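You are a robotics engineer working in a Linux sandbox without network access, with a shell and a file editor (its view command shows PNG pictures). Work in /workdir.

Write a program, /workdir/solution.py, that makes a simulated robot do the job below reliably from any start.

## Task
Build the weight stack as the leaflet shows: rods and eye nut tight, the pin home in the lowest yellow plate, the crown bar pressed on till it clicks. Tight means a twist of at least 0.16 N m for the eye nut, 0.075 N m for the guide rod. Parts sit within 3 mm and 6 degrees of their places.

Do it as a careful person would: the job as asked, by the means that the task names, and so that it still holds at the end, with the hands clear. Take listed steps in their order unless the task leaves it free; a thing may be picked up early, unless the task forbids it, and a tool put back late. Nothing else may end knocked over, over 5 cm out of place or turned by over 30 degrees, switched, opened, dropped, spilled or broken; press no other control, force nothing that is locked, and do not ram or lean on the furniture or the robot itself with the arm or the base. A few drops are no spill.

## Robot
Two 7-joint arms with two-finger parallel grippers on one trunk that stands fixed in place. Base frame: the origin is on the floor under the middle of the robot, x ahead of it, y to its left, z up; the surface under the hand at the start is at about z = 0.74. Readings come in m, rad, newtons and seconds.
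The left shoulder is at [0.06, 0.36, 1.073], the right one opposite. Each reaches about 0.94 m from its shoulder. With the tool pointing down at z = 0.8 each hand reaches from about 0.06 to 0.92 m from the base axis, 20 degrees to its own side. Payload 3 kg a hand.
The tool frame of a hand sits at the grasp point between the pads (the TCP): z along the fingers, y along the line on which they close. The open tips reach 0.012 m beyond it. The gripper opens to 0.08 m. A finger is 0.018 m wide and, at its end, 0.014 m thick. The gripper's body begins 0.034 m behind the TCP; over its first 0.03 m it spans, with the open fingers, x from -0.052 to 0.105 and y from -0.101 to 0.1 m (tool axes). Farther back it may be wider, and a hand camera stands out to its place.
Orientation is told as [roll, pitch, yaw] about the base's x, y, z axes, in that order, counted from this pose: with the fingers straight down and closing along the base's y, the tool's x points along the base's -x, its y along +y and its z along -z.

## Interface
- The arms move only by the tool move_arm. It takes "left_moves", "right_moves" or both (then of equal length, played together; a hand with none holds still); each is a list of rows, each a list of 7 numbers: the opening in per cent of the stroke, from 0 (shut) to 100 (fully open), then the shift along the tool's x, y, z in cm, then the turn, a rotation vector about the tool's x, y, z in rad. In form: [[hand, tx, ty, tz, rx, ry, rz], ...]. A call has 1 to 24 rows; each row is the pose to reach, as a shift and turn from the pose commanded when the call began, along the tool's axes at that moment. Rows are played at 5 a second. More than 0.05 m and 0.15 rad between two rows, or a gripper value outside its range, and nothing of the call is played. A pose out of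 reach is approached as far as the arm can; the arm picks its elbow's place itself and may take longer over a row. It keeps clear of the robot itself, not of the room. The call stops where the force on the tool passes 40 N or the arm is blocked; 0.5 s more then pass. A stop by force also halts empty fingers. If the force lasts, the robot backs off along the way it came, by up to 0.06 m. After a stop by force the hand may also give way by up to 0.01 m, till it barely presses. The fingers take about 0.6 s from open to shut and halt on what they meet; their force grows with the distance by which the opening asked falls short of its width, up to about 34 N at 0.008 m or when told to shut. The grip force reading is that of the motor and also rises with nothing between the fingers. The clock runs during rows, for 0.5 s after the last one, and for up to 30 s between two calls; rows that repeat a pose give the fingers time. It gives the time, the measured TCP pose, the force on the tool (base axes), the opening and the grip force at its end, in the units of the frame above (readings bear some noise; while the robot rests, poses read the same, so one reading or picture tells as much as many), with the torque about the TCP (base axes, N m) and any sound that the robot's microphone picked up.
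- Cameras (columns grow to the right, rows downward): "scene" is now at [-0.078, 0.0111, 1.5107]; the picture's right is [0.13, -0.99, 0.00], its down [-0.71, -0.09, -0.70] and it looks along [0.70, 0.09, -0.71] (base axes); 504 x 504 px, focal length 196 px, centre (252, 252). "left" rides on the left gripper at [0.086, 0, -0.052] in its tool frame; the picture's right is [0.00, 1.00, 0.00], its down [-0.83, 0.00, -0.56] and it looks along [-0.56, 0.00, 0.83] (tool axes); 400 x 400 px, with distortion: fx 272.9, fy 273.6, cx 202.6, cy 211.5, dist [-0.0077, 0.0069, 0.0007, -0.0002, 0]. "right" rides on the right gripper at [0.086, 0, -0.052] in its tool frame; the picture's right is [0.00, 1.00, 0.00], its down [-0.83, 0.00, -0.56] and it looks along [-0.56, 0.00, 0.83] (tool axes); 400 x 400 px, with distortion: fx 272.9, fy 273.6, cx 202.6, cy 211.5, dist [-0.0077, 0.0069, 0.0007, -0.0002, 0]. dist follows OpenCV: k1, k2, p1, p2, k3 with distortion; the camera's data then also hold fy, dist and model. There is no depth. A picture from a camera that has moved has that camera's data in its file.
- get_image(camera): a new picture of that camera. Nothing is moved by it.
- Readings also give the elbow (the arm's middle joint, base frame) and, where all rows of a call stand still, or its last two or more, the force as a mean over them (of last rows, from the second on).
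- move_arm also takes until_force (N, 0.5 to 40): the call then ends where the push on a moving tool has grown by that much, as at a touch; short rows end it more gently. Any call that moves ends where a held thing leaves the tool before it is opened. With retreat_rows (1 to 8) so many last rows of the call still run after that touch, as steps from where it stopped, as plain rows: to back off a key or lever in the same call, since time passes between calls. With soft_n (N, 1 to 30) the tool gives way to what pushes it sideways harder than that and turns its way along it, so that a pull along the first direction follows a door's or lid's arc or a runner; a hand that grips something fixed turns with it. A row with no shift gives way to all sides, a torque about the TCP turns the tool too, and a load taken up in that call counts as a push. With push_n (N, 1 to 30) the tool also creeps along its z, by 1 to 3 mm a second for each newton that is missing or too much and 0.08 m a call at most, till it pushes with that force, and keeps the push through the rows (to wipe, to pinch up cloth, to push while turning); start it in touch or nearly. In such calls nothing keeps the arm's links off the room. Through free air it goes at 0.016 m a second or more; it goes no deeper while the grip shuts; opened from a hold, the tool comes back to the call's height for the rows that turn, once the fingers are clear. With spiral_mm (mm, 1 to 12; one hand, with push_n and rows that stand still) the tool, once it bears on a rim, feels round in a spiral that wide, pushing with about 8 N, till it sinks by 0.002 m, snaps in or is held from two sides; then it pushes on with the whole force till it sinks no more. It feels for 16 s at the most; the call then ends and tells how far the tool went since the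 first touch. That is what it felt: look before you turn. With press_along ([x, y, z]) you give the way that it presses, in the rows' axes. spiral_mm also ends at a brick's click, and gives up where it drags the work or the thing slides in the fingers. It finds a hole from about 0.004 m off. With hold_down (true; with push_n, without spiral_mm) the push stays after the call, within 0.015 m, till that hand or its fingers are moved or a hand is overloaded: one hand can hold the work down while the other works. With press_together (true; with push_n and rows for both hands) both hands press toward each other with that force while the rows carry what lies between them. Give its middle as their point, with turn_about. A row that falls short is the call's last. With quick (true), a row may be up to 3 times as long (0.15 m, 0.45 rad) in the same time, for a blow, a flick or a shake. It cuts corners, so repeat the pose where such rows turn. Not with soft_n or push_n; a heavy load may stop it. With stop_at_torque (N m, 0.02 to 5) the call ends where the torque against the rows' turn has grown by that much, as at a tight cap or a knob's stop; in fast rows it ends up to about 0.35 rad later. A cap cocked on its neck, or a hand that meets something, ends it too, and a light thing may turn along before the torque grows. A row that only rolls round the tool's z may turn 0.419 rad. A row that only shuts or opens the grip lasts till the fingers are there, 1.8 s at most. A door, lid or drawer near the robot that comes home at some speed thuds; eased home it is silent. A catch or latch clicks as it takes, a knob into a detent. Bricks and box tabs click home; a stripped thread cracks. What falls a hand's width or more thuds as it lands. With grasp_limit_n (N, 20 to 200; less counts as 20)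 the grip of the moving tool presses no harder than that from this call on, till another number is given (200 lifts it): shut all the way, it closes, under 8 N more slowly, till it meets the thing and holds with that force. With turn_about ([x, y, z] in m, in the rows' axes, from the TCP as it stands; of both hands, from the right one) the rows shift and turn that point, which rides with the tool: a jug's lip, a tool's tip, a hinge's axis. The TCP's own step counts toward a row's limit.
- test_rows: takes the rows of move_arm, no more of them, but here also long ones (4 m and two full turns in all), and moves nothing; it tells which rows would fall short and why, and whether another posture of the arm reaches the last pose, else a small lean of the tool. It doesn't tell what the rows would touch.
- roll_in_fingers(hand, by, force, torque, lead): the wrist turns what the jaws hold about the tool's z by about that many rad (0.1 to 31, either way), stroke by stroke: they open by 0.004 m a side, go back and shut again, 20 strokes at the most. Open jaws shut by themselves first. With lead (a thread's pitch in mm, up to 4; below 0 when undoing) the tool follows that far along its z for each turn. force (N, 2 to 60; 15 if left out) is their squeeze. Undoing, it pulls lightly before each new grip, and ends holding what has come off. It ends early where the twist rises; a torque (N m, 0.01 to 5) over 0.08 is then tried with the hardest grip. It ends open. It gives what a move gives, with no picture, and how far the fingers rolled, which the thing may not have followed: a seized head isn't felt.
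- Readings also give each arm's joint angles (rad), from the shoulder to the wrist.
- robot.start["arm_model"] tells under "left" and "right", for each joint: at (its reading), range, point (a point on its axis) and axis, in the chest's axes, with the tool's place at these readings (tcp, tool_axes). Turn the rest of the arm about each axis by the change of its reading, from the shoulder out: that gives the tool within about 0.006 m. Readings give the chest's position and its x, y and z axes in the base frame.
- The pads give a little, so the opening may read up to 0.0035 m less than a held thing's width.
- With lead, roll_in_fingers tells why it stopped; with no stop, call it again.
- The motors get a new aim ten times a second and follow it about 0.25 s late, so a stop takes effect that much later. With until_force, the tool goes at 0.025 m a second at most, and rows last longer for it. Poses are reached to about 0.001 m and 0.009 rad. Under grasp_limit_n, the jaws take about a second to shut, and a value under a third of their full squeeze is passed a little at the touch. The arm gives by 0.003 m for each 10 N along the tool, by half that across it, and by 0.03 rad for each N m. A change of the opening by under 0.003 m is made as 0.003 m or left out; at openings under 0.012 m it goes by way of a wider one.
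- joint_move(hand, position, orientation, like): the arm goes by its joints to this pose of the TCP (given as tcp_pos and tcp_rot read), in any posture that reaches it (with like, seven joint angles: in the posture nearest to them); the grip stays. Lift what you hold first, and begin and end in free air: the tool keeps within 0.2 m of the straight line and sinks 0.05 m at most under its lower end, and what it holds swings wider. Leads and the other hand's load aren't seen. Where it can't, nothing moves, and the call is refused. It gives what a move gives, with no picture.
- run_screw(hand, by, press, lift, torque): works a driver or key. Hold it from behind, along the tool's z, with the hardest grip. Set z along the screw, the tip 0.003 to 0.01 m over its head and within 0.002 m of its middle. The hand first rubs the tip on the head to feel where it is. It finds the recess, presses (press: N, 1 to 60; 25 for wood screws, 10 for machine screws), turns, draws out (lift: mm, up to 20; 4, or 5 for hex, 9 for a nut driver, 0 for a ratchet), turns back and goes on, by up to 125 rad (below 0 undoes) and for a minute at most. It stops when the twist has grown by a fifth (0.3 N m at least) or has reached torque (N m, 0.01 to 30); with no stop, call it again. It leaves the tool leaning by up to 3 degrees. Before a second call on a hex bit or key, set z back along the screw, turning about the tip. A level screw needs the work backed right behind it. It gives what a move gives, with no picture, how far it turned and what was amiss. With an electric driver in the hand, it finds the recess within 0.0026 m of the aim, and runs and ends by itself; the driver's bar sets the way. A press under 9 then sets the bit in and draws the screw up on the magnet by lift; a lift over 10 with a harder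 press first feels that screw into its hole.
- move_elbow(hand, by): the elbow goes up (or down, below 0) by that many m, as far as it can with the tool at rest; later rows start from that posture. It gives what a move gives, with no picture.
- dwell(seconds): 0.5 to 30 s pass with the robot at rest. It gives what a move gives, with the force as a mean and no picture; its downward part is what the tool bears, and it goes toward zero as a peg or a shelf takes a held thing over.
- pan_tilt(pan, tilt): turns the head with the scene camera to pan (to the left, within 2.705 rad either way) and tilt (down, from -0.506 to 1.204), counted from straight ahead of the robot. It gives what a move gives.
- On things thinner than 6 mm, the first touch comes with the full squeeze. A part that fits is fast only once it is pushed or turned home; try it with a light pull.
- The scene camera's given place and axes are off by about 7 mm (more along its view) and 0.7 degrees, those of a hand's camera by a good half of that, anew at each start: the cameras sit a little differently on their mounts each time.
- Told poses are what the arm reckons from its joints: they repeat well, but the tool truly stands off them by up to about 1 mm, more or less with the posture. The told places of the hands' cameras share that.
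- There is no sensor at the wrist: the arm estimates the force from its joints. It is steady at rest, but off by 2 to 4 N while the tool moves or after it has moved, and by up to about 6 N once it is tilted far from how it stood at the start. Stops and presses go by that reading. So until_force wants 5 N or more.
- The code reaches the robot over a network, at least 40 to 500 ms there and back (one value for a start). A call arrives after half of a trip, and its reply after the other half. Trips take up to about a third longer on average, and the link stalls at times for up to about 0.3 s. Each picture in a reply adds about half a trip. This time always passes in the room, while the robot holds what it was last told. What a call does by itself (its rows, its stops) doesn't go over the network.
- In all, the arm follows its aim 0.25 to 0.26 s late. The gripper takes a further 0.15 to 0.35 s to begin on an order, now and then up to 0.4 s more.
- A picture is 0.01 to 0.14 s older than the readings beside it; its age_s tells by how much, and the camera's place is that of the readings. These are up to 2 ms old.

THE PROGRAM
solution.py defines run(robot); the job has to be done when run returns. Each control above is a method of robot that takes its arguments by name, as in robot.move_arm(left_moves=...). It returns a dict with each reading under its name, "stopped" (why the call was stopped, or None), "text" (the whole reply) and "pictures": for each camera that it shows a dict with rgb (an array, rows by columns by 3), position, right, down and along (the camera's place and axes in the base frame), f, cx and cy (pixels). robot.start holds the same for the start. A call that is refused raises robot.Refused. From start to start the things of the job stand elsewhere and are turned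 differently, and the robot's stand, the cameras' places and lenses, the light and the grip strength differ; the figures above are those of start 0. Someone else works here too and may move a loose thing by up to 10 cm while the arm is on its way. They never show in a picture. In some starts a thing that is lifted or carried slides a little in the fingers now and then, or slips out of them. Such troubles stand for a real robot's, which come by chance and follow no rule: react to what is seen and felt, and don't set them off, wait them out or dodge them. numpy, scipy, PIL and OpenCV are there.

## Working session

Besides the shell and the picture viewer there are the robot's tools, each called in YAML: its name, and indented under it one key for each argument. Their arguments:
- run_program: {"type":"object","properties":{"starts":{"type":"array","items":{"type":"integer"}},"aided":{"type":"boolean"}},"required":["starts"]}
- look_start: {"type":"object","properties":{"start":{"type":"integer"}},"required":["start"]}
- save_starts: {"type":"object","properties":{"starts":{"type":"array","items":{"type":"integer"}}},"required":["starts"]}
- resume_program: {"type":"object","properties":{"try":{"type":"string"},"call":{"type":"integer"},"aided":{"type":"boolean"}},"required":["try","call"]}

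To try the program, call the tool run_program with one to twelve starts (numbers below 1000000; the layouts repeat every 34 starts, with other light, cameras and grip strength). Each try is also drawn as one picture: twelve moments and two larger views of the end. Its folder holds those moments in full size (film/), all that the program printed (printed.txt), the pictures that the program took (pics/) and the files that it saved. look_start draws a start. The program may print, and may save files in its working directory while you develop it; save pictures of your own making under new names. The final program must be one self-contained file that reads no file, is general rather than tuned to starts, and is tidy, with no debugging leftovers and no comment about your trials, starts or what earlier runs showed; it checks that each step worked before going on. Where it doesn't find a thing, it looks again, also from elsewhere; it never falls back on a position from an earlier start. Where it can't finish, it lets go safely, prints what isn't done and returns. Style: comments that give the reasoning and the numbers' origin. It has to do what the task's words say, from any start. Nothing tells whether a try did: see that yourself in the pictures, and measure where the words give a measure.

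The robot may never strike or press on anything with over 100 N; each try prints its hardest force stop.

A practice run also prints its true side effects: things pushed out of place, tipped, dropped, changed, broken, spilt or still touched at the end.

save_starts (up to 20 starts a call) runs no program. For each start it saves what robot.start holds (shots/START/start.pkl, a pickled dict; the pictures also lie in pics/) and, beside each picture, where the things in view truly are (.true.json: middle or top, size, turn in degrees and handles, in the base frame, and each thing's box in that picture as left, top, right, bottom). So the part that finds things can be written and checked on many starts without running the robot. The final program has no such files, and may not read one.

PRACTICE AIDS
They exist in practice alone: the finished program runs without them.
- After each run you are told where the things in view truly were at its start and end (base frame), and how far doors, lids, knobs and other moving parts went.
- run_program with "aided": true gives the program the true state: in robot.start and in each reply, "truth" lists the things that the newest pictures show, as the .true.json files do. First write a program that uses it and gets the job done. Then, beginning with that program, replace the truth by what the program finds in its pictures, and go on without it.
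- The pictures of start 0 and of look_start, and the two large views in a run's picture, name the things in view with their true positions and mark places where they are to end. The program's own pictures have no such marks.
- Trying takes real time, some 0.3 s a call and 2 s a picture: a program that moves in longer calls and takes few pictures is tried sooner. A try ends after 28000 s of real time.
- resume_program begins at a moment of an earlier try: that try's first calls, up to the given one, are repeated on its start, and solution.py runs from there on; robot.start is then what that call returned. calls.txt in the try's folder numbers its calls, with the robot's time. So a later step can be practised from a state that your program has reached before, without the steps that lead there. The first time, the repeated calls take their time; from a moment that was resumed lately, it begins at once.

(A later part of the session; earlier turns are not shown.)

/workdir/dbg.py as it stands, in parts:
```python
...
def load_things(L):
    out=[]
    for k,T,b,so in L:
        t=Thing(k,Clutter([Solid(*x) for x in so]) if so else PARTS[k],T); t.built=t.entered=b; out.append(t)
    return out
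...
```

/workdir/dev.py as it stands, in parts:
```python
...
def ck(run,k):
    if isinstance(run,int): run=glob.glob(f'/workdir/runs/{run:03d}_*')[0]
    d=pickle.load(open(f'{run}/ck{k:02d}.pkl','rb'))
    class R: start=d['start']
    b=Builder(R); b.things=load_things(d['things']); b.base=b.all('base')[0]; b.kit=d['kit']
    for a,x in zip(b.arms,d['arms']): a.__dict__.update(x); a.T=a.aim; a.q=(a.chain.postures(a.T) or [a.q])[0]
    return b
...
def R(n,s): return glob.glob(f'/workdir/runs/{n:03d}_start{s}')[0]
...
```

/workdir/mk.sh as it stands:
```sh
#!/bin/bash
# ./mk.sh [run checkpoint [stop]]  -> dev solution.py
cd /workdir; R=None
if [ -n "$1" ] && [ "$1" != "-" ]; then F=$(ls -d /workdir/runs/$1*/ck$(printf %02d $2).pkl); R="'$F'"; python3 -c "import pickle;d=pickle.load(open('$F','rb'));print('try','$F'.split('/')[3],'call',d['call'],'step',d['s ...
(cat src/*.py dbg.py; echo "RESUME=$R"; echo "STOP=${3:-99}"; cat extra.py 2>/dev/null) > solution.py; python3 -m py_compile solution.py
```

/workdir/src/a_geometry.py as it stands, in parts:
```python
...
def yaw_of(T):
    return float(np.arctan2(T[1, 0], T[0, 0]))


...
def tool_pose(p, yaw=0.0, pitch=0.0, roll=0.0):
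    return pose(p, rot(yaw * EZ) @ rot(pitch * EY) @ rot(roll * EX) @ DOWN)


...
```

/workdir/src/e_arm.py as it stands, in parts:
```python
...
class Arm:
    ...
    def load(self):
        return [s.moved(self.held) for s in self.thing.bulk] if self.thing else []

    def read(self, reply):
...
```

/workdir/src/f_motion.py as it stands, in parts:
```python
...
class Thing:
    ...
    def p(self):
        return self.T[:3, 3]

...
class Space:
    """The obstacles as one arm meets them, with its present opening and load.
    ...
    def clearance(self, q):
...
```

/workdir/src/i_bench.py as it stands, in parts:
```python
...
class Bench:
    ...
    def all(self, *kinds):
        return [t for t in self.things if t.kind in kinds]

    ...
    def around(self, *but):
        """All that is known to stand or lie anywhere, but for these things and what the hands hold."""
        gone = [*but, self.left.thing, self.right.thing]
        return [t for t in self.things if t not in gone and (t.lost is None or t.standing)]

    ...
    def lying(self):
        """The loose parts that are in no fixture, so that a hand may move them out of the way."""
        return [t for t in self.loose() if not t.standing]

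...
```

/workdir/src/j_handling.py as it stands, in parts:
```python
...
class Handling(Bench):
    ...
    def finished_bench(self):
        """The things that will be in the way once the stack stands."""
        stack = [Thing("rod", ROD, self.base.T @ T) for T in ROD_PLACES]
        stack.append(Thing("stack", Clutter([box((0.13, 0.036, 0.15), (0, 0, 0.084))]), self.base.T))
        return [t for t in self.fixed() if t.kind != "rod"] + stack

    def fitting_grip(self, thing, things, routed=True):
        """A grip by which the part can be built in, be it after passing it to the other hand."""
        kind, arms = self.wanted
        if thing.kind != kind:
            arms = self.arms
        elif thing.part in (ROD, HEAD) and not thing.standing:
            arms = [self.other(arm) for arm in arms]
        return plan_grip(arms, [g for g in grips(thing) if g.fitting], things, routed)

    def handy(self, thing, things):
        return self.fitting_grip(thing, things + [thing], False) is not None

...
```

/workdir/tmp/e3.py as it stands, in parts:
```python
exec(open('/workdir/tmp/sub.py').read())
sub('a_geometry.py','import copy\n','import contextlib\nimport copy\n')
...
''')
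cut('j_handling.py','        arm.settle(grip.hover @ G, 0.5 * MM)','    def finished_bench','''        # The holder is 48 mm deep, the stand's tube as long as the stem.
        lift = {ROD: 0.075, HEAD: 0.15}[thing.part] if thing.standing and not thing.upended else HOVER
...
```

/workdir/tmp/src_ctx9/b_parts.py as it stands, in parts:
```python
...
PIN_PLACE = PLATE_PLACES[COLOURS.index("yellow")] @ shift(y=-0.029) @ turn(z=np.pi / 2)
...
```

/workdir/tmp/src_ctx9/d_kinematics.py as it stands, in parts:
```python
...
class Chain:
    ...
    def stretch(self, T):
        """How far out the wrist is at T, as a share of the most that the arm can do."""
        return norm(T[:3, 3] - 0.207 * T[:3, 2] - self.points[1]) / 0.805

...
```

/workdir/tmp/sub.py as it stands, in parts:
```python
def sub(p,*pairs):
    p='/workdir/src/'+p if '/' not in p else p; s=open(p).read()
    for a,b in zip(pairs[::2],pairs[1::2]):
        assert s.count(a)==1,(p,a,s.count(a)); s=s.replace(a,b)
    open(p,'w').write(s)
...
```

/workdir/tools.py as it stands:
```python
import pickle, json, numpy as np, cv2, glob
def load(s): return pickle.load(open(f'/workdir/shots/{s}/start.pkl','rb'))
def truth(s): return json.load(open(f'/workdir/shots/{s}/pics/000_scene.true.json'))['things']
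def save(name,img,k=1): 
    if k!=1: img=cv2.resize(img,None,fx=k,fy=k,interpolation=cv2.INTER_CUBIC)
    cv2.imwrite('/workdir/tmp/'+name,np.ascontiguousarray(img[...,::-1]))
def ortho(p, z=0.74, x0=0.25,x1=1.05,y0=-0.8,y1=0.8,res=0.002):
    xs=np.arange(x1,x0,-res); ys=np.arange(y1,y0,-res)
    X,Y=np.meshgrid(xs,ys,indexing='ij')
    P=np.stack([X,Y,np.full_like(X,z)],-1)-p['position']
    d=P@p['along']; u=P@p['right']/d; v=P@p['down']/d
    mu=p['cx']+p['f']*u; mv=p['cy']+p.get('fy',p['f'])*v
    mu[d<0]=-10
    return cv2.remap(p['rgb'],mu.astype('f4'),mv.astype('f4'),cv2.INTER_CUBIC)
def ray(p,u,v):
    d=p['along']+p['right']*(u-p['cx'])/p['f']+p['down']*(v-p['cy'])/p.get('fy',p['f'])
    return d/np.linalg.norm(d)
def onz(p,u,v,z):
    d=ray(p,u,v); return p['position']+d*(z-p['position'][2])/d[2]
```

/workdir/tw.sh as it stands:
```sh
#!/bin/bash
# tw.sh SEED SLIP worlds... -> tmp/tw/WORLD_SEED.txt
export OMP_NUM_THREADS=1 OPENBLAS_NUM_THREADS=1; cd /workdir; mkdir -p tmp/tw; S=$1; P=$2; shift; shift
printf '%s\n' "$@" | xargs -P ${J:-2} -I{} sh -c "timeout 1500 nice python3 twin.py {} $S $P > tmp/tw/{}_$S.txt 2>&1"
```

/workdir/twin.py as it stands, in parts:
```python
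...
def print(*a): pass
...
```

```bash
cd /workdir; cat > tmp/p22.py <<'E'
exec(open('/workdir/dev.py').read())
b=ck(R(38,22),1); d=pickle.load(open('tmp/fail_38_22_0.pkl','rb'))
b.things=load_things(d['things']); b.base=b.all('base')[0]; b.kit=d['kit']
for a in b.arms: a.q=a.home_posture; a.T=a.aim=a.home; a.opening=a.grip=.08
for t in b.things:
    if t.kind not in('clutter','wall'): print(t.kind,t.p.round(3),round(yaw_of(t.T),2),t.built,t.entered)
pin=b.all('pin')[0]; goal=b.base.T@PIN_PLACE
over = tool_pose((*goal[:2, 3], b.base.p[2] + 0.32))
print([a.chain.stretch(over) for a in b.arms])
shortest = min(arm.chain.stretch(over) for arm in b.arms)
b.wanted='pin',[arm for arm in b.arms if arm.chain.stretch(over) <= max(0.985, shortest)]
later=b.finished_bench()+[t for t in b.lying() if t is not pin]
g=b.fitting_grip(pin,later+[pin],False); print('handy',g and (g.arm.side,g.T[:3,3],g.q.round(2),g.opening))
g2=b.fitting_grip(pin,b.around(),False); print('around unrouted',g2 and (g2.arm.side,g2.T[:3,3],g2.q.round(2)))
g2=b.fitting_grip(pin,b.around(),True); print('around routed',g2 and (g2.arm.side,g2.T[:3,3],g2.q.round(2)))
for t in b.around():
    c=Space(g.arm,[t],g.opening).clearance(g.q)
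    if c<0.0009: print(t.kind,t.p,c)
E
python3 tmp/p22.py; grep -n "def dump_things" -A12 dbg.py; grep -n "def load_things" -A12 dbg.py
```

```text
base [0.609 0.11  0.749] -1.57 False False
stand [ 0.745 -0.245  0.74 ] 1.57 False False
head [0.609 0.11  0.899] -1.57 True True
holder [0.744 0.475 0.74 ] 1.56 False False
rod [0.61  0.065 0.99 ] -1.57 True True
rod [0.609 0.155 0.99 ] -1.57 True True
red [0.609 0.11  0.778] -1.57 True True
red [0.609 0.11  0.802] -1.57 True True
red [0.609 0.11  0.79 ] -1.57 True True
yellow [0.609 0.11  0.826] -1.57 True True
yellow [0.609 0.11  0.838] -1.57 True True
yellow [0.609 0.11  0.85 ] -1.57 True True
green [0.609 0.11  0.874] -1.57 True True
green [0.609 0.11  0.862] -1.57 True True
green [0.609 0.11  0.886] -1.57 True True
crown [0.456 0.025 0.746] 0.0 False False
buffer [0.609 0.155 0.765] -1.57 True True
buffer [ 0.817 -0.162  0.747] 0.0 False False
buffer [0.61  0.065 0.765] -1.57 True True
buffer [0.68  0.431 0.747] 0.0 False False
pin [0.506 0.2   0.75 ] 1.57 False False
nut [ 0.845 -0.296  0.753] 2.81 False False
red [0.609 0.11  0.814] -1.57 True True
[0.7604406307011986, 0.9073798862970526]
handy ('right', array([0.4795, 0.1882, 0.7571]), array([ 0.84,  0.83,  0.1 ,  1.77,  0.67,  0.28, -1.29]), 0.08)
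around unrouted ('right', array([0.4795, 0.1882, 0.7571]), array([ 0.84,  0.83,  0.1 ,  1.77,  0.67,  0.28, -1.29]))
around routed None
33:def dump_things(things): return [(t.kind,t.T,t.built,[(s.T,s.half,s.round) for s in t.part.solids] if t.kind in('clutter','wall') else None) for t in things]
34-def load_things(L):
35-    out=[]
36-    for k,T,b,so in L:
37-        t=Thing(k,Clutter([Solid(*x) for x in so]) if so else PARTS[k],T); t.built=t.entered=b; out.append(t)
38-    return out
39-def checkpoint(b,k):
40-    for a in b.arms: a.play([a.aim])
41-    d=dict(step=k,call=ROBOT.n,things=dump_things(b.things),kit=b.kit,start=START,arms=[dict(fix=a.fix,bias=a.bias,wood=a.wood,grip=a.grip,aim=a.aim) for a in b.arms])
42-    pickle.dump(d,open(f'ck{k+2:02d}.pkl','wb')); LOG('=== checkpoint',k+2,'call',ROBOT.n,'cpu %.0f'%time.process_time(),'q3',b.left.q[2],b.right.q[2])
43-def restore(robot,path):
44-    global START
45-    d=pickle.load(open(path,'rb')); START=d['start']; now=robot.start
34:def load_things(L):
35-    out=[]
36-    for k,T,b,so in L:
37-        t=Thing(k,Clutter([Solid(*x) for x in so]) if so else PARTS[k],T); t.built=t.entered=b; out.append(t)
38-    return out
39-def checkpoint(b,k):
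40-    for a in b.arms: a.play([a.aim])
41-    d=dict(step=k,call=ROBOT.n,things=dump_things(b.things),kit=b.kit,start=START,arms=[dict(fix=a.fix,bias=a.bias,wood=a.wood,grip=a.grip,aim=a.aim) for a in b.arms])
42-    pickle.dump(d,open(f'ck{k+2:02d}.pkl','wb')); LOG('=== checkpoint',k+2,'call',ROBOT.n,'cpu %.0f'%time.process_time(),'q3',b.left.q[2],b.right.q[2])
43-def restore(robot,path):
44-    global START
45-    d=pickle.load(open(path,'rb')); START=d['start']; now=robot.start
46-    robot.start=dict(START)|{k:v for k,v in now.items() if k!='arm_model'}
```

```bash
cd /workdir; python3 - <<'E'
exec(open('tmp/sub.py').read())
sub('j_handling.py','def fitting_grip(self, thing, things, routed=True):','def fitting_grip(self, thing, things):',
'if g.fitting], things, routed)','if g.fitting], things)',
'return self.fitting_grip(thing, things + [thing], False) is not None','return self.fitting_grip(thing, things + [thing]) is not None')
E
cat tmp/sub.py; grep -n "fitting_grip" src/*.py; time ./tw.sh 0 0 38_22 38_10; tail -12 tmp/tw/38_22_0.txt tmp/tw/38_10_0.txt
```

```text
def sub(p,*pairs):
    p='/workdir/src/'+p if '/' not in p else p; s=open(p).read()
    for a,b in zip(pairs[::2],pairs[1::2]):
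        assert s.count(a)==1,(p,a,s.count(a)); s=s.replace(a,b)
    open(p,'w').write(s)
def cut(p,start,end,new):
    p='/workdir/src/'+p if '/' not in p else p; s=open(p).read(); assert s.count(start)==1,(p,start,s.count(start))
    a=s.index(start); b=s.index(end,a+1) if end else len(s); open(p,'w').write(s[:a]+new+s[b:])
src/j_handling.py:81:    def fitting_grip(self, thing, things):
src/j_handling.py:91:        return self.fitting_grip(thing, things + [thing]) is not None
src/j_handling.py:254:                grip = self.fitting_grip(thing, self.around())
real	0m44.312s
user	1m21.844s
sys	0m0.062s
tail: option used in invalid context -- 1
```

```bash
cd /workdir; for w in 38_22 38_10; do tail -n 12 tmp/tw/${w}_0.txt; done; ./mk.sh; cat extra.py 2>/dev/null | head; cat dbg.py; (J=1 ./tw.sh 1 .15 38_21 38_30 37_20 38_6 38_0 38_2 38_4 38_7 38_8 38_10 38_13 38_22 38_31 37_11 37_14 37_15 37_16 37_18 37_19 37_23 37_25 37_26 37_27 37_28 24_1 w3 w5 w9 w12 w17 w24 w32 > /dev/null 2>&1 &)
```

```text
  [2] put aside crown [0.456 0.025 0.746] 0.000 0.000 True
  [13] put aside green [0.681 0.6   0.746] 3.142 0.000 True
  [14] drag red left [0.939 0.423 0.746] [0.879 0.468 0.746] 0.080 [ 0.563  0.041 -0.825]
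  [15] TROUBLE red left IK [0.937 0.47  0.761][-0.15  1.57  0.06  0.49 -0.02  0.48 -3.22] in go<feel<drag<drag
  [16] drag red left [0.939 0.423 0.746] [0.933 0.465 0.746] 0.000 [ 0.434  0.031 -0.9  ]
  [17] put aside red [0.631 0.475 0.746] 0.785 0.000 True
  [25] slide pin 0.012
  [25] slide pin 0.000
  [35] put aside buffer [ 0.706 -0.15   0.747] -0.785 0.000 True
  [37] drag nut right [ 0.845 -0.296  0.753] [ 0.755 -0.131  0.753] 0.000 [ 0.149  0.016 -0.989]
  [38] pass right nut
RESULT 38_22 seed 0: OK cpu 41 {'calls': 640, 'looks': 135, 'rows': 5604, 'rolled': 3.1015926535897935}
  [2] put aside pin [0.455 0.175 0.75 ] -2.356 0.000 True
  [3] put aside crown [ 0.38  -0.025  0.746] -1.571 0.000 True
  [10] put aside red [0.58  0.4   0.746] 0.785 0.000 True
  [12] put aside red [0.58  0.375 0.746] -0.000 0.000 True
  [16] drag yellow right [ 0.539 -0.311  0.746] [ 0.494 -0.311  0.746] 0.000 [ 0.  0. -1.]
  [21] put aside green [ 0.455 -0.1    0.746] 1.571 0.000 True
  [24] void no way yellow
  [31] drag yellow right [ 0.494 -0.311  0.746] [ 0.494 -0.281  0.746] 0.000 [ 0.  0. -1.]
  [36] slide pin 0.012
  [36] slide pin 0.000
  [37] pass right nut
RESULT 38_10 seed 0: OK cpu 41 {'calls': 633, 'looks': 135, 'rows': 5418, 'rolled': 3.101592653589793}

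import pickle, time, traceback, glob, os
np.set_printoptions(precision=4,suppress=True,linewidth=250)
class Counting:
    def __init__(s,r): s.r=r; s.n=0; s.t=0; s.last_move=0; s.start=r.start; s.Refused=r.Refused; s.truth=None
    def __getattr__(s,k):
        f=getattr(s.r,k)
        def g(**kw):
            s.n+=1; out=f(**kw); s.t=out.get('t',s.t)
            if k!='get_image': s.last_move=s.n
            t=out['text']
            if out.get('stopped') or k=='roll_in_fingers' or any(w in t for w in('out of reach','leant','blocked','heard','went since')):
                ex=[l for l in t.split('\n') if not l.startswith(('left_','right_','chest','head','t:')) and 'joints allow' not in l]
                LOG('   !!',k,' | '.join(ex).replace("the force on the tool changed by as much as was asked; the commanded pose now lies on the row's line, as far along as the tool got",'touch')[:330])
            if 'passed its limit' in t and RESUME: raise KeyError('force stop')
            return out
        return g
ROBOT=None; LOGF=None
def LOG(*a):
    global LOGF
    if ROBOT is None: return print(*a)
    if LOGF is None: LOGF=open('log.txt','a')
    f=lambda x: np.array2string(np.asarray(x),precision=4 if np.abs(x).max()<.3 else 3 if np.abs(x).max()<1.5 else 1,suppress_small=True) if isinstance(x,np.ndarray) and x.size else f'{x:.4g}' if isinstance(x,float) else str(x)
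    LOGF.write(f'[{ROBOT.n} {ROBOT.t:.0f}s v{NV[0]-1}] '+' '.join(map(f,a))+'\n'); LOGF.flush()
NV=[0]
_look=Arm.look
def _dlook(s):
    v=_look(s); d={k:x for k,x in v.__dict__.items() if k in('told','cam','tool','opening','f','c','dist','size','wood')}
    d|={'side':s.side,'T':s.T,'rgb':v.rgb,'classes':None,'held':s.held if s.thing else None,'kind':s.thing and s.thing.kind}
    pickle.dump(d,open(f'v{NV[0]:03d}.pkl','wb')); NV[0]+=1; return v
Arm.look=_dlook
PARTS=dict(base=BASE,head=HEAD,stand=STAND,holder=HOLDER,rod=ROD)|{k:v.part for k,v in KINDS.items()}
def dump_things(things): return [(t.kind,t.T,t.built,[(s.T,s.half,s.round) for s in t.part.solids] if t.kind in('clutter','wall') else None) for t in things]
def load_things(L):
    out=[]
    for k,T,b,so in L:
        t=Thing(k,Clutter([Solid(*x) for x in so]) if so else PARTS[k],T); t.built=t.entered=b; out.append(t)
    return out
def checkpoint(b,k):
    for a in b.arms: a.play([a.aim])
    d=dict(step=k,call=ROBOT.n,things=dump_things(b.things),kit=b.kit,start=START,arms=[dict(fix=a.fix,bias=a.bias,wood=a.wood,grip=a.grip,aim=a.aim) for a in b.arms])
    pickle.dump(d,open(f'ck{k+2:02d}.pkl','wb')); LOG('=== checkpoint',k+2,'call',ROBOT.n,'cpu %.0f'%time.process_time(),'q3',b.left.q[2],b.right.q[2])
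def restore(robot,path):
    global START
    d=pickle.load(open(path,'rb')); START=d['start']; now=robot.start
    robot.start=dict(START)|{k:v for k,v in now.items() if k!='arm_model'}
    b=Builder(robot); robot.n=d['call']
    b.things=load_things(d['things']); b.base=b.all('base')[0]; b.kit=d['kit']
    for a,x in zip(b.arms,d['arms']): a.__dict__.update(x); a.read(now)
    return b,d['step']
def run(robot):
    global ROBOT,START
    ROBOT=Counting(robot)
    try:
        if RESUME: b,k0=restore(ROBOT,RESUME)
        else:
            START={k:v for k,v in robot.start.items() if k not in('pictures','truth')}
            b=Builder(ROBOT); b.survey(); k0=-1
            LOG('found',[(t.kind,*map(float,t.p[:2].round(3))) for t in b.things],'missing',[k.name for k in KINDS.values() if len(b.all(k.name))<k.count],'bias',b.left.bias*1000)
            checkpoint(b,-1)
        if 'exp' in globals():
            for a in b.arms: a.aim=a.T; a.grip=a.opening
            k0=exp(b)
        if k0<0: b.prepare(); k0=0; checkpoint(b,0)
        for k,s in enumerate(b.plan()):
            if k>=k0 and k<STOP: LOG('--- step',k,s[0]); b.step(*s); b.keep_pin_home(); checkpoint(b,k+1)
        b.wind_up(); print('done',ROBOT.n,'calls',ROBOT.t,'s')
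    except Exception as e:
        LOG(traceback.format_exc()); print('FAILED',repr(e)[:200])
        if isinstance(e,Hopeless): b.wind_up()
```

run_program:
  starts: [1,3,5,9,11,12,14,17,24,29,32,33]

```text
start 1: the program ran to its end; ended at 2657 s after 1119 calls; force stops 0; side effects: none; picture: runs/039_start1/film.png
truly, at the start (base frame, m): red stack plate middle [0.575, 0.129, 0.746], turned -7.0 degrees; red stack plate middle [0.498, -0.26, 0.746], turned -11.0 degrees; red stack plate middle [0.593, 0.407, 0.746], turned 27.0 degrees; red stack plate middle [0.688, -0.234, 0.746], turned -95.0 degrees; yellow stack plate middle [0.503, -0.183, 0.746], turned -4.0 degrees; yellow stack plate middle [0.481, 0.206, 0.746], turned -15.0 degrees; yellow stack plate middle [0.5, -0.416, 0.746], turned 177.0 degrees; green stack plate middle [0.42, 0.303, 0.746], turned 165.0 degrees; green stack plate middle [0.561, -0.345, 0.746], turned 9.0 degrees; green stack plate middle [0.679, 0.172, 0.746], turned -91.0 degrees; head plate middle [0.695, -0.395, 0.82], turned -90.0 degrees; selector pin middle [0.68, -0.003, 0.751], turned -91.0 degrees; rubber buffer middle [0.748, 0.162, 0.747], turned 122.0 degrees; rubber buffer middle [0.407, 0.06, 0.747], turned 146.0 degrees; rubber buffer middle [0.774, -0.297, 0.747], turned 146.0 degrees; rubber buffer middle [0.687, -0.115, 0.747], turned -137.0 degrees
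truly, at the end (base frame, m): red stack plate middle [0.56, -0.039, 0.778], turned 90.0 degrees; red stack plate middle [0.559, -0.04, 0.79], turned -90.0 degrees; red stack plate middle [0.56, -0.04, 0.814], turned -90.0 degrees; red stack plate middle [0.56, -0.04, 0.802], turned 90.0 degrees; yellow stack plate middle [0.56, -0.04, 0.826], turned 90.0 degrees; yellow stack plate middle [0.56, -0.04, 0.838], turned 90.0 degrees; yellow stack plate middle [0.56, -0.04, 0.85], turned 90.0 degrees; green stack plate middle [0.56, -0.04, 0.886], turned -90.0 degrees; green stack plate middle [0.56, -0.04, 0.874], turned 90.0 degrees; green stack plate middle [0.56, -0.04, 0.862], turned 90.0 degrees; head plate middle [0.56, -0.04, 0.842], turned -89.0 degrees; selector pin middle [0.551, -0.04, 0.825], turned -89.0 degrees; rubber buffer middle [0.56, -0.085, 0.913], turned 27.0 degrees; rubber buffer middle [0.56, 0.005, 0.765], turned 43.0 degrees; rubber buffer middle [0.56, -0.084, 0.765], turned -26.0 degrees; eye nut middle [0.56, -0.04, 0.929], turned -105.0 degrees
done 1119 calls 2657.1 s

start 3: the program ran to its end; ended at 2311 s after 1139 calls; force stops 0; side effects: none; picture: runs/039_start3/film.png
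truly, at the start (base frame, m): red stack plate middle [0.512, 0.152, 0.746], turned 1.0 degrees; red stack plate middle [0.574, -0.206, 0.746], turned -2.0 degrees; red stack plate middle [0.596, 0.456, 0.746], turned 53.0 degrees; red stack plate middle [0.689, -0.196, 0.746], turned -83.0 degrees; yellow stack plate middle [0.502, -0.144, 0.746], turned -1.0 degrees; yellow stack plate middle [0.828, 0.308, 0.746], turned 148.0 degrees; yellow stack plate middle [0.47, -0.372, 0.746], turned 0.0 degrees; green stack plate middle [0.448, 0.219, 0.746], turned 10.0 degrees; green stack plate middle [0.502, -0.28, 0.746], turned 11.0 degrees; green stack plate middle [0.669, 0.201, 0.746], turned -90.0 degrees; head plate middle [0.695, -0.345, 0.82], turned -90.0 degrees; selector pin middle [0.684, 0.051, 0.751], turned -96.0 degrees; rubber buffer middle [0.566, 0.224, 0.747], turned -11.0 degrees; rubber buffer middle [0.779, 0.435, 0.747], turned 79.0 degrees; rubber buffer middle [0.719, -0.053, 0.747], turned 58.0 degrees; rubber buffer middle [0.88, -0.296, 0.747], turned 151.0 degrees
truly, at the end (base frame, m): red stack plate middle [0.559, 0.01, 0.802], turned -90.0 degrees; red stack plate middle [0.56, 0.01, 0.778], turned 90.0 degrees; red stack plate middle [0.559, 0.01, 0.814], turned -90.0 degrees; red stack plate middle [0.56, 0.01, 0.79], turned 90.0 degrees; yellow stack plate middle [0.559, 0.009, 0.826], turned 90.0 degrees; yellow stack plate middle [0.56, 0.01, 0.838], turned 90.0 degrees; yellow stack plate middle [0.559, 0.01, 0.85], turned 90.0 degrees; green stack plate middle [0.56, 0.01, 0.874], turned 90.0 degrees; green stack plate middle [0.56, 0.01, 0.886], turned 90.0 degrees; green stack plate middle [0.559, 0.01, 0.862],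 turned 90.0 degrees; head plate middle [0.56, 0.01, 0.842], turned -91.0 degrees; selector pin middle [0.55, 0.01, 0.825], turned -90.0 degrees; rubber buffer middle [0.56, 0.055, 0.765], turned -113.0 degrees; rubber buffer middle [0.56, 0.055, 0.913], turned 122.0 degrees; rubber buffer middle [0.56, -0.035, 0.913], turned 158.0 degrees; eye nut middle [0.56, 0.01, 0.929], turned 104.0 degrees
done 1139 calls 2311.3 s

start 5: the program ran to its end; ended at 2469 s after 1127 calls; force stops 0; side effects: none; picture: runs/039_start5/film.png
truly, at the start (base frame, m): red stack plate middle [0.796, 0.307, 0.746], turned -162.0 degrees; red stack plate middle [0.522, -0.25, 0.746], turned 1.0 degrees; red stack plate middle [0.516, 0.306, 0.746], turned -68.0 degrees; red stack plate middle [0.812, -0.387, 0.746], turned -77.0 degrees; yellow stack plate middle [0.536, -0.187, 0.746], turned 10.0 degrees; yellow stack plate middle [0.702, 0.433, 0.746], turned -154.0 degrees; yellow stack plate middle [0.587, -0.427, 0.746], turned 19.0 degrees; green stack plate middle [0.478, 0.139, 0.746], turned -135.0 degrees; green stack plate middle [0.589, -0.343, 0.746], turned -1.0 degrees; green stack plate middle [0.616, 0.158, 0.746], turned -87.0 degrees; head plate middle [0.695, -0.395, 0.82], turned -90.0 degrees; selector pin middle [0.665, -0.071, 0.751], turned -105.0 degrees; rubber buffer middle [0.699, 0.126, 0.747], turned -86.0 degrees; rubber buffer middle [0.765, 0.185, 0.747], turned -11.0 degrees; rubber buffer middle [0.672, -0.263, 0.747], turned -91.0 degrees; rubber buffer middle [0.757, -0.095, 0.747], turned -73.0 degrees
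truly, at the end (base frame, m): red stack plate middle [0.56, -0.039, 0.802], turned -90.0 degrees; red stack plate middle [0.56, -0.039, 0.778], turned 90.0 degrees; red stack plate middle [0.56, -0.04, 0.79], turned -90.0 degrees; red stack plate middle [0.56, -0.04, 0.814], turned -90.0 degrees; yellow stack plate middle [0.56, -0.04, 0.826], turned 90.0 degrees; yellow stack plate middle [0.56, -0.039, 0.85], turned 90.0 degrees; yellow stack plate middle [0.56, -0.04, 0.838], turned 90.0 degrees; green stack plate middle [0.56, -0.04, 0.862], turned 90.0 degrees; green stack plate middle [0.56, -0.039, 0.886], turned 90.0 degrees; green stack plate middle [0.56, -0.04, 0.874], turned 90.0 degrees; head plate middle [0.56, -0.039, 0.842], turned -91.0 degrees; selector pin middle [0.551, -0.04, 0.825], turned -91.0 degrees; rubber buffer middle [0.56, 0.005, 0.765], turned -176.0 degrees; rubber buffer middle [0.56, 0.005, 0.913], turned -102.0 degrees; rubber buffer middle [0.56, -0.085, 0.913], turned 0.0 degrees; rubber buffer middle [0.56, -0.085, 0.765], turned 23.0 degrees
done 1127 calls 2468.9 s

start 9: the program ran to its end; ended at 2418 s after 1037 calls; force stops 1, the hardest at 40 N; side effects: none; picture: runs/039_start9/film.png
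truly, at the start (base frame, m): red stack plate middle [0.509, 0.317, 0.746], turned 1.0 degrees; red stack plate middle [0.407, 0.004, 0.746], turned -17.0 degrees; red stack plate middle [0.445, 0.514, 0.746], turned 103.0 degrees; red stack plate middle [0.705, -0.021, 0.746], turned -88.0 degrees; yellow stack plate middle [0.576, 0.012, 0.746], turned 6.0 degrees; yellow stack plate middle [0.566, 0.458, 0.746], turned 10.0 degrees; yellow stack plate middle [0.543, -0.202, 0.746], turned 7.0 degrees; green stack plate middle [0.565, 0.377, 0.746], turned 4.0 degrees; green stack plate middle [0.587, -0.127, 0.746], turned 14.0 degrees; green stack plate middle [0.751, 0.38, 0.746], turned -81.0 degrees; head plate middle [0.695, -0.195, 0.82], turned -90.0 degrees; selector pin middle [0.674, 0.304, 0.751], turned -81.0 degrees; rubber buffer middle [0.797, -0.102, 0.747], turned 114.0 degrees; rubber buffer middle [0.668, 0.385, 0.747], turned 86.0 degrees; rubber buffer middle [0.658, 0.16, 0.747], turned -83.0 degrees; rubber buffer middle [0.726, 0.1, 0.747], turned -145.0 degrees
truly, at the end (base frame, m): red stack plate middle [0.56, 0.161, 0.778], turned -90.0 degrees; red stack plate middle [0.56, 0.161, 0.79], turned 90.0 degrees; red stack plate middle [0.56, 0.16, 0.814], turned -90.0 degrees; red stack plate middle [0.559, 0.16, 0.802], turned -90.0 degrees; yellow stack plate middle [0.56, 0.16, 0.826], turned 90.0 degrees; yellow stack plate middle [0.56, 0.16, 0.838], turned -90.0 degrees; yellow stack plate middle [0.56, 0.161, 0.85], turned 90.0 degrees; green stack plate middle [0.56, 0.16, 0.874], turned -90.0 degrees; green stack plate middle [0.559, 0.16, 0.862], turned 90.0 degrees; green stack plate middle [0.56, 0.16, 0.886], turned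 90.0 degrees; head plate middle [0.559, 0.16, 0.842], turned -90.0 degrees; selector pin middle [0.55, 0.161, 0.825], turned -89.0 degrees; rubber buffer middle [0.797, -0.102, 0.747], turned 114.0 degrees; rubber buffer middle [0.668, 0.385, 0.747], turned 86.0 degrees; eye nut middle [0.619, -0.108, 0.748], turned 151.0 degrees; crown bar middle [0.402, -0.099, 0.746], turned 135.0 degrees
FAILED Hopeless('no nut can be reached')

start 11: the program ran to its end; ended at 3226 s after 1293 calls; force stops 0; side effects: none; picture: runs/039_start11/film.png
truly, at the start (base frame, m): red stack plate middle [0.564, 0.155, 0.746], turned -4.0 degrees; red stack plate middle [0.593, -0.201, 0.746], turned -1.0 degrees; red stack plate middle [0.92, 0.411, 0.746], turned -40.0 degrees; red stack plate middle [0.723, -0.186, 0.746], turned -98.0 degrees; yellow stack plate middle [0.575, -0.141, 0.746], turned 2.0 degrees; yellow stack plate middle [0.568, 0.332, 0.746], turned 26.0 degrees; yellow stack plate middle [0.584, -0.361, 0.746], turned 15.0 degrees; green stack plate middle [0.526, 0.214, 0.746], turned -1.0 degrees; green stack plate middle [0.609, -0.275, 0.746], turned -4.0 degrees; green stack plate middle [0.686, 0.267, 0.746], turned -75.0 degrees; head plate middle [0.745, -0.345, 0.82], turned -90.0 degrees; selector pin middle [0.679, 0.154, 0.751], turned -98.0 degrees; rubber buffer middle [0.723, 0.094, 0.747], turned 153.0 degrees; rubber buffer middle [0.784, -0.22, 0.747], turned -18.0 degrees; rubber buffer middle [0.74, 0.01, 0.747], turned -59.0 degrees; rubber buffer middle [0.907, -0.315, 0.747], turned 115.0 degrees
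truly, at the end (base frame, m): red stack plate middle [0.613, 0.012, 0.778], turned 92.0 degrees; red stack plate middle [0.614, 0.012, 0.79], turned 92.0 degrees; red stack plate middle [0.613, 0.013, 0.814], turned 92.0 degrees; red stack plate middle [0.613, 0.013, 0.802], turned 92.0 degrees; yellow stack plate middle [0.614, 0.012, 0.826], turned 92.0 degrees; yellow stack plate middle [0.613, 0.013, 0.838], turned -88.0 degrees; yellow stack plate middle [0.614, 0.013, 0.85], turned 92.0 degrees; green stack plate middle [0.613, 0.013, 0.862], turned -88.0 degrees; green stack plate middle [0.614, 0.013, 0.886], turned -88.0 degrees; green stack plate middle [0.613, 0.012, 0.874], turned 92.0 degrees; head plate middle [0.613, 0.013, 0.842], turned -88.0 degrees; rubber buffer middle [0.615, -0.032, 0.765], turned 43.0 degrees; rubber buffer middle [0.615, -0.032, 0.913], turned 160.0 degrees; eye nut middle [0.613, 0.013, 0.929], turned -74.0 degrees; crown bar middle [0.467, 0.099, 0.746], turned 135.0 degrees; guide rod middle [0.611, 0.058, 0.869], turned -176.0 degrees
truly, parts that move: light switch rocker turns from -7 (shut) to 7 (open) degrees: 7 at the start, 7 to 7 on the way, 7 at the end
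red: left arm: stopped in row 4 (left hand): the held thing left the tool; the commanded pose is now the measured one; trying again
nut: right arm: stopped in row 3 (right hand): the held thing left the tool; the commanded pose is now the measured one; trying again
buffer: right arm: stopped in row 19 (right hand): the held thing left the tool; the commanded pose is now the measured one; trying again
FAILED Hopeless('no buffer can be reached')

start 12: the program ran to its end; ended at 2261 s after 1093 calls; force stops 0; side effects: none; picture: runs/039_start12/film.png
truly, at the start (base frame, m): red stack plate middle [0.634, 0.268, 0.746], turned -1.0 degrees; red stack plate middle [0.586, -0.102, 0.746], turned 0.0 degrees; red stack plate middle [0.643, 0.559, 0.746], turned -34.0 degrees; red stack plate middle [0.901, -0.201, 0.746], turned -83.0 degrees; yellow stack plate middle [0.615, -0.045, 0.746], turned -5.0 degrees; yellow stack plate middle [0.426, 0.41, 0.746], turned 16.0 degrees; yellow stack plate middle [0.597, -0.237, 0.746], turned 4.0 degrees; green stack plate middle [0.578, 0.334, 0.746], turned 7.0 degrees; green stack plate middle [0.601, -0.162, 0.746], turned -5.0 degrees; green stack plate middle [0.884, 0.432, 0.746], turned -147.0 degrees; head plate middle [0.745, -0.245, 0.82], turned -90.0 degrees; selector pin middle [0.74, 0.182, 0.751], turned -84.0 degrees; rubber buffer middle [0.489, 0.108, 0.747], turned -38.0 degrees; rubber buffer middle [0.795, 0.244, 0.747], turned -103.0 degrees; rubber buffer middle [0.717, 0.121, 0.747], turned 156.0 degrees; rubber buffer middle [0.716, 0.328, 0.747], turned -125.0 degrees
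truly, at the end (base frame, m): red stack plate middle [0.61, 0.111, 0.802], turned -90.0 degrees; red stack plate middle [0.609, 0.11, 0.778], turned 90.0 degrees; red stack plate middle [0.61, 0.111, 0.79], turned -90.0 degrees; red stack plate middle [0.61, 0.11, 0.814], turned -90.0 degrees; yellow stack plate middle [0.609, 0.111, 0.826], turned -90.0 degrees; yellow stack plate middle [0.609, 0.111, 0.838], turned -91.0 degrees; yellow stack plate middle [0.61, 0.11, 0.85], turned 90.0 degrees; green stack plate middle [0.609, 0.11, 0.874], turned -91.0 degrees; green stack plate middle [0.61, 0.111, 0.862], turned -90.0 degrees; green stack plate middle [0.61, 0.111, 0.886], turned 89.0 degrees; head plate middle [0.61, 0.111, 0.842], turned -90.0 degrees; selector pin middle [0.6, 0.111, 0.825], turned -91.0 degrees; rubber buffer middle [0.61, 0.156, 0.765], turned -127.0 degrees; rubber buffer middle [0.609, 0.065, 0.913], turned 167.0 degrees; rubber buffer middle [0.609, 0.065, 0.765], turned 27.0 degrees; rubber buffer middle [0.61, 0.156, 0.913], turned 121.0 degrees
truly, parts that move: light switch rocker turns from -7 (shut) to 7 (open) degrees: 7 at the start, 7 to 7 on the way, 7 at the end
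done 1093 calls 2261.3 s

start 14: the program ran to its end; ended at 2763 s after 1221 calls; force stops 0; side effects: none; picture: runs/039_start14/film.png
truly, at the start (base frame, m): red stack plate middle [0.635, 0.264, 0.746], turned -5.0 degrees; red stack plate middle [0.889, -0.32, 0.746], turned 53.0 degrees; red stack plate middle [0.578, 0.436, 0.746], turned -149.0 degrees; red stack plate middle [0.737, -0.094, 0.746], turned -89.0 degrees; yellow stack plate middle [0.566, -0.038, 0.746], turned 5.0 degrees; yellow stack plate middle [0.656, 0.571, 0.746], turned 133.0 degrees; yellow stack plate middle [0.574, -0.275, 0.746], turned -178.0 degrees; green stack plate middle [0.614, 0.341, 0.746], turned 3.0 degrees; green stack plate middle [0.63, -0.186, 0.746], turned -9.0 degrees; green stack plate middle [0.903, 0.399, 0.746], turned 45.0 degrees; head plate middle [0.745, -0.245, 0.82], turned -90.0 degrees; selector pin middle [0.744, 0.182, 0.751], turned -96.0 degrees; rubber buffer middle [0.709, 0.01, 0.747], turned -72.0 degrees; rubber buffer middle [0.743, 0.324, 0.747], turned 180.0 degrees; rubber buffer middle [0.706, 0.094, 0.747], turned -88.0 degrees; rubber buffer middle [0.676, -0.053, 0.747], turned 127.0 degrees
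truly, at the end (base frame, m): red stack plate middle [0.609, 0.11, 0.778], turned 89.0 degrees; red stack plate middle [0.61, 0.11, 0.814], turned -90.0 degrees; red stack plate middle [0.61, 0.111, 0.802], turned 90.0 degrees; red stack plate middle [0.609, 0.11, 0.79], turned 90.0 degrees; yellow stack plate middle [0.61, 0.111, 0.838], turned -90.0 degrees; yellow stack plate middle [0.609, 0.111, 0.826], turned 90.0 degrees; yellow stack plate middle [0.61, 0.11, 0.85], turned 90.0 degrees; green stack plate middle [0.61, 0.111, 0.862], turned -90.0 degrees; green stack plate middle [0.609, 0.111, 0.874], turned 90.0 degrees; green stack plate middle [0.61, 0.111, 0.886], turned -90.0 degrees; head plate middle [0.609, 0.11, 0.842], turned -90.0 degrees; selector pin middle [0.599, 0.111, 0.825], turned -90.0 degrees; rubber buffer middle [0.609, 0.065, 0.765], turned 68.0 degrees; rubber buffer middle [0.609, 0.155, 0.913], turned 44.0 degrees; rubber buffer middle [0.609, 0.156, 0.765], turned -178.0 degrees; rubber buffer middle [0.609, 0.065, 0.913], turned -142.0 degrees
yellow: right arm: stopped in row 7 (right hand): the held thing left the tool; the commanded pose is now the measured one; trying again
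done 1221 calls 2763.2 s

start 17: the program ran to its end; ended at 2567 s after 1005 calls; force stops 0; side effects: none; picture: runs/039_start17/film.png
truly, at the start (base frame, m): red stack plate middle [0.83, 0.364, 0.746], turned -68.0 degrees; red stack plate middle [0.557, -0.169, 0.746], turned -2.0 degrees; red stack plate middle [0.563, 0.464, 0.746], turned -162.0 degrees; red stack plate middle [0.714, -0.11, 0.746], turned -23.0 degrees; yellow stack plate middle [0.816, -0.287, 0.746], turned -111.0 degrees; yellow stack plate middle [0.503, 0.359, 0.746], turned 14.0 degrees; yellow stack plate middle [0.481, -0.309, 0.746], turned -20.0 degrees; green stack plate middle [0.482, 0.24, 0.746], turned -22.0 degrees; green stack plate middle [0.548, -0.225, 0.746], turned -2.0 degrees; green stack plate middle [0.627, 0.307, 0.746], turned -82.0 degrees; head plate middle [0.695, -0.295, 0.82], turned -90.0 degrees; selector pin middle [0.682, 0.174, 0.751], turned -93.0 degrees; rubber buffer middle [0.453, 0.065, 0.747], turned -76.0 degrees; rubber buffer middle [0.681, 0.569, 0.747], turned 5.0 degrees; rubber buffer middle [0.705, 0.307, 0.747], turned -79.0 degrees; rubber buffer middle [0.671, 0.016, 0.747], turned -82.0 degrees
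truly, at the end (base frame, m): red stack plate middle [0.56, 0.06, 0.814], turned -90.0 degrees; red stack plate middle [0.56, 0.06, 0.778], turned -90.0 degrees; red stack plate middle [0.559, 0.061, 0.802], turned 90.0 degrees; red stack plate middle [0.56, 0.06, 0.79], turned -90.0 degrees; yellow stack plate middle [0.56, 0.06, 0.838], turned -90.0 degrees; yellow stack plate middle [0.559, 0.06, 0.826], turned -90.0 degrees; yellow stack plate middle [0.56, 0.06, 0.85], turned 90.0 degrees; green stack plate middle [0.56, 0.06, 0.862], turned 90.0 degrees; green stack plate middle [0.56, 0.06, 0.886], turned -91.0 degrees; green stack plate middle [0.56, 0.06, 0.874], turned 90.0 degrees; head plate middle [0.56, 0.06, 0.842], turned -91.0 degrees; selector pin middle [0.55, 0.06, 0.825], turned 87.0 degrees; rubber buffer middle [0.56, 0.105, 0.913], turned -130.0 degrees; rubber buffer middle [0.559, 0.015, 0.913], turned -124.0 degrees; rubber buffer middle [0.56, 0.105, 0.765], turned 53.0 degrees; eye nut middle [0.56, 0.06, 0.929], turned -77.0 degrees
done 1005 calls 2567.0 s

start 24: the program ran to its end; ended at 2161 s after 863 calls; force stops 0; side effects: none; picture: runs/039_start24/film.png
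truly, at the start (base frame, m): red stack plate middle [0.66, 0.201, 0.746], turned 7.0 degrees; red stack plate middle [0.647, -0.165, 0.746], turned -2.0 degrees; red stack plate middle [0.638, 0.507, 0.746], turned -129.0 degrees; red stack plate middle [0.863, -0.257, 0.746], turned -99.0 degrees; yellow stack plate middle [0.63, -0.088, 0.746], turned -6.0 degrees; yellow stack plate middle [0.603, 0.348, 0.746], turned 3.0 degrees; yellow stack plate middle [0.621, -0.322, 0.746], turned 170.0 degrees; green stack plate middle [0.756, 0.308, 0.746], turned -20.0 degrees; green stack plate middle [0.668, -0.238, 0.746], turned 180.0 degrees; green stack plate middle [0.906, 0.448, 0.746], turned -75.0 degrees; head plate middle [0.795, -0.295, 0.82], turned -90.0 degrees; selector pin middle [0.77, 0.132, 0.751], turned -67.0 degrees; rubber buffer middle [0.789, 0.013, 0.747], turned -154.0 degrees; rubber buffer middle [0.803, 0.233, 0.747], turned -96.0 degrees; rubber buffer middle [0.832, -0.152, 0.747], turned -94.0 degrees; rubber buffer middle [0.754, -0.125, 0.747], turned -30.0 degrees
truly, at the end (base frame, m): red stack plate middle [0.66, 0.06, 0.778], turned -90.0 degrees; red stack plate middle [0.66, 0.06, 0.79], turned 90.0 degrees; red stack plate middle [0.66, 0.061, 0.802], turned 90.0 degrees; red stack plate middle [0.833, -0.155, 0.746], turned -85.0 degrees; yellow stack plate middle [0.537, -0.124, 0.746], turned -135.0 degrees; yellow stack plate middle [0.603, 0.348, 0.746], turned 3.0 degrees; yellow stack plate middle [0.621, -0.322, 0.746], turned 170.0 degrees; green stack plate middle [0.728, 0.28, 0.746], turned -16.0 degrees; green stack plate middle [0.668, -0.238, 0.746], turned 180.0 degrees; green stack plate middle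 [0.906, 0.448, 0.746], turned -75.0 degrees; head plate middle [0.933, -0.166, 0.758], turned 109.0 degrees; selector pin middle [0.511, 0.102, 0.751], turned -91.0 degrees; rubber buffer middle [0.564, -0.2, 0.747], turned -102.0 degrees; rubber buffer middle [0.66, 0.105, 0.765], turned 79.0 degrees; eye nut middle [0.557, -0.022, 0.748], turned 105.0 degrees; crown bar middle [0.437, -0.049, 0.746], turned 135.0 degrees
buffer: the left hand does not hold the buffer as it should; trying again
buffer: the right hand does not hold the buffer as it should; trying again
red: the fingers met something beside the red; trying again
red: the fingers met something beside the red; trying again
red: the fingers met something beside the red; trying again
red: the fingers met something beside the red; trying again
red: the fingers met something beside the red; trying again
red: the fingers met something beside the red; trying again
red: the fingers met something beside the red; trying again
red: the fingers met something beside the red; trying again
red: the fingers met something beside the red; trying again
red: the fingers met something beside the red; trying again
FAILED Hopeless('the red could not be put in its place')

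start 29: the program ran to its end; ended at 2923 s after 1493 calls; force stops 0; side effects: none; picture: runs/039_start29/film.png
truly, at the start (base frame, m): red stack plate middle [0.615, 0.11, 0.746], turned 12.0 degrees; red stack plate middle [0.593, -0.445, 0.746], turned 179.0 degrees; red stack plate middle [0.6, 0.326, 0.746], turned 177.0 degrees; red stack plate middle [0.801, -0.293, 0.746], turned 177.0 degrees; yellow stack plate middle [0.569, -0.206, 0.746], turned 15.0 degrees; yellow stack plate middle [0.587, 0.417, 0.746], turned -169.0 degrees; yellow stack plate middle [0.636, -0.386, 0.746], turned 4.0 degrees; green stack plate middle [0.545, 0.213, 0.746], turned -139.0 degrees; green stack plate middle [0.584, -0.315, 0.746], turned 15.0 degrees; green stack plate middle [0.764, 0.206, 0.746], turned -21.0 degrees; head plate middle [0.745, -0.395, 0.82], turned -90.0 degrees; selector pin middle [0.732, 0.091, 0.751], turned -103.0 degrees; rubber buffer middle [0.711, 0.014, 0.747], turned -62.0 degrees; rubber buffer middle [0.875, 0.235, 0.747], turned 102.0 degrees; rubber buffer middle [0.733, -0.047, 0.747], turned -98.0 degrees; rubber buffer middle [0.676, -0.23, 0.747], turned -65.0 degrees
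truly, at the end (base frame, m): red stack plate middle [0.61, -0.04, 0.778], turned -90.0 degrees; red stack plate middle [0.61, -0.04, 0.814], turned 90.0 degrees; red stack plate middle [0.61, -0.04, 0.802], turned -90.0 degrees; red stack plate middle [0.61, -0.04, 0.79], turned 90.0 degrees; yellow stack plate middle [0.61, -0.04, 0.826], turned 90.0 degrees; yellow stack plate middle [0.61, -0.04, 0.838], turned 90.0 degrees; yellow stack plate middle [0.61, -0.04, 0.85], turned 90.0 degrees; green stack plate middle [0.61, -0.04, 0.874], turned 90.0 degrees; green stack plate middle [0.61, -0.04, 0.886], turned 90.0 degrees; green stack plate middle [0.61, -0.04, 0.862], turned -90.0 degrees; head plate middle [0.61, -0.041, 0.842], turned -91.0 degrees; selector pin middle [0.6, -0.04, 0.825], turned 100.0 degrees; rubber buffer middle [0.61, -0.085, 0.913], turned 22.0 degrees; rubber buffer middle [0.61, 0.005, 0.913], turned 66.0 degrees; rubber buffer middle [0.61, -0.085, 0.765], turned 13.0 degrees; rubber buffer middle [0.61, 0.005, 0.765], turned 1.0 degrees
clearing the site: right arm: stopped in row 3 (right hand): the held thing left the tool; the commanded pose is now the measured one; trying again
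buffer: left arm: a pose was out of reach; trying again
buffer: the right hand does not hold the buffer as it should; trying again
yellow: left arm: stopped in row 4 (left hand): the held thing left the tool; the commanded pose is now the measured one; trying again
pin: the left hand does not hold the pin as it should; trying again
nut: right arm: stopped in row 12 (right hand): the held thing left the tool; the commanded pose is now the measured one; trying again
nut: right arm: stopped in row 4 (right hand): the held thing left the tool; the commanded pose is now the measured one; trying again
nut: the nut does not find its thread; trying again
done 1493 calls 2923.3 s

start 32: the program ran to its end; ended at 2803 s after 1281 calls; force stops 0; side effects: none; picture: runs/039_start32/film.png
truly, at the start (base frame, m): red stack plate middle [0.558, 0.315, 0.746], turned -13.0 degrees; red stack plate middle [0.625, -0.051, 0.746], turned -2.0 degrees; red stack plate middle [0.606, 0.612, 0.746], turned 22.0 degrees; red stack plate middle [0.726, -0.036, 0.746], turned -90.0 degrees; yellow stack plate middle [0.575, 0.025, 0.746], turned 0.0 degrees; yellow stack plate middle [0.604, 0.464, 0.746], turned -123.0 degrees; yellow stack plate middle [0.456, -0.237, 0.746], turned 5.0 degrees; green stack plate middle [0.864, 0.599, 0.746], turned -68.0 degrees; green stack plate middle [0.612, -0.14, 0.746], turned 177.0 degrees; green stack plate middle [0.732, 0.345, 0.746], turned 10.0 degrees; head plate middle [0.745, -0.195, 0.82], turned -90.0 degrees; selector pin middle [0.784, 0.263, 0.751], turned -123.0 degrees; rubber buffer middle [0.716, 0.217, 0.747], turned -87.0 degrees; rubber buffer middle [0.824, 0.476, 0.747], turned -6.0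 degrees; rubber buffer middle [0.72, 0.102, 0.747], turned -100.0 degrees; rubber buffer middle [0.88, -0.103, 0.747], turned -59.0 degrees
truly, at the end (base frame, m): red stack plate middle [0.612, 0.156, 0.778], turned 91.0 degrees; red stack plate middle [0.612, 0.156, 0.79], turned 91.0 degrees; red stack plate middle [0.612, 0.156, 0.814], turned -89.0 degrees; red stack plate middle [0.611, 0.156, 0.802], turned 91.0 degrees; yellow stack plate middle [0.612, 0.156, 0.826], turned -89.0 degrees; yellow stack plate middle [0.612, 0.157, 0.838], turned 91.0 degrees; yellow stack plate middle [0.612, 0.156, 0.85], turned -89.0 degrees; green stack plate middle [0.612, 0.156, 0.886], turned 91.0 degrees; green stack plate middle [0.611, 0.157, 0.874], turned 91.0 degrees; green stack plate middle [0.612, 0.156, 0.862], turned -89.0 degrees; head plate middle [0.612, 0.156, 0.842], turned -90.0 degrees; selector pin middle [0.6, 0.157, 0.825], turned -88.0 degrees; rubber buffer middle [0.613, 0.111, 0.765], turned 161.0 degrees; rubber buffer middle [0.611, 0.201, 0.765], turned -72.0 degrees; rubber buffer middle [0.612, 0.111, 0.913], turned 168.0 degrees; rubber buffer middle [0.611, 0.201, 0.913], turned -163.0 degrees
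clearing the site: right arm: stopped in row 15 (right hand): the held thing left the tool; the commanded pose is now the measured one; trying again
clearing the site: right arm: stopped in row 9 (right hand): the held thing left the tool; the commanded pose is now the measured one; trying again
rod: left arm: stopped in row 4 (left hand): the held thing left the tool; the commanded pose is now the measured one; trying again
buffer: left arm: stopped in row 22 (left hand): the held thing left the tool; the commanded pose is now the measured one; trying again
buffer: the buffer has swung too far in the hand; trying again
done 1281 calls 2803.2 s

start 33: the program ran to its end; ended at 2769 s after 1201 calls; force stops 1, the hardest at 41 N; side effects: none; picture: runs/039_start33/film.png
truly, at the start (base frame, m): red stack plate middle [0.428, -0.005, 0.746], turned 85.0 degrees; red stack plate middle [0.665, -0.254, 0.746], turned 5.0 degrees; red stack plate middle [0.746, 0.437, 0.746], turned -4.0 degrees; red stack plate middle [0.86, -0.367, 0.746], turned 70.0 degrees; yellow stack plate middle [0.572, -0.185, 0.746], turned -9.0 degrees; yellow stack plate middle [0.586, 0.258, 0.746], turned 5.0 degrees; yellow stack plate middle [0.571, -0.395, 0.746], turned -2.0 degrees; green stack plate middle [0.879, 0.292, 0.746], turned 86.0 degrees; green stack plate middle [0.638, -0.318, 0.746], turned -6.0 degrees; green stack plate middle [0.59, 0.376, 0.746], turned 89.0 degrees; head plate middle [0.745, -0.395, 0.82], turned -90.0 degrees; selector pin middle [0.691, 0.112, 0.751], turned -105.0 degrees; rubber buffer middle [0.72, -0.16, 0.747], turned 23.0 degrees; rubber buffer middle [0.75, 0.181, 0.747], turned 160.0 degrees; rubber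 buffer middle [0.722, -0.09, 0.747], turned 152.0 degrees; rubber buffer middle [0.725, 0.034, 0.747], turned -116.0 degrees
truly, at the end (base frame, m): red stack plate middle [0.609, -0.041, 0.778], turned 90.0 degrees; red stack plate middle [0.61, -0.041, 0.79], turned 90.0 degrees; red stack plate middle [0.61, -0.042, 0.814], turned 90.0 degrees; red stack plate middle [0.61, -0.041, 0.802], turned 90.0 degrees; yellow stack plate middle [0.61, -0.041, 0.826], turned -90.0 degrees; yellow stack plate middle [0.61, -0.041, 0.838], turned -90.0 degrees; yellow stack plate middle [0.61, -0.041, 0.85], turned 90.0 degrees; green stack plate middle [0.61, -0.041, 0.886], turned -91.0 degrees; green stack plate middle [0.61, -0.042, 0.862], turned 90.0 degrees; green stack plate middle [0.611, -0.042, 0.874], turned -90.0 degrees; head plate middle [0.61, -0.042, 0.842], turned -91.0 degrees; selector pin middle [0.6, -0.041, 0.825], turned 91.0 degrees; rubber buffer middle [0.61, -0.086, 0.913], turned 0.0 degrees; rubber buffer middle [0.61, 0.004, 0.913], turned 22.0 degrees; rubber buffer middle [0.61, -0.087, 0.765], turned -64.0 degrees; rubber buffer middle [0.61, 0.003, 0.765], turned 111.0 degrees
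buffer: the right hand does not hold the buffer as it should; trying again
done 1201 calls 2768.9 s
```

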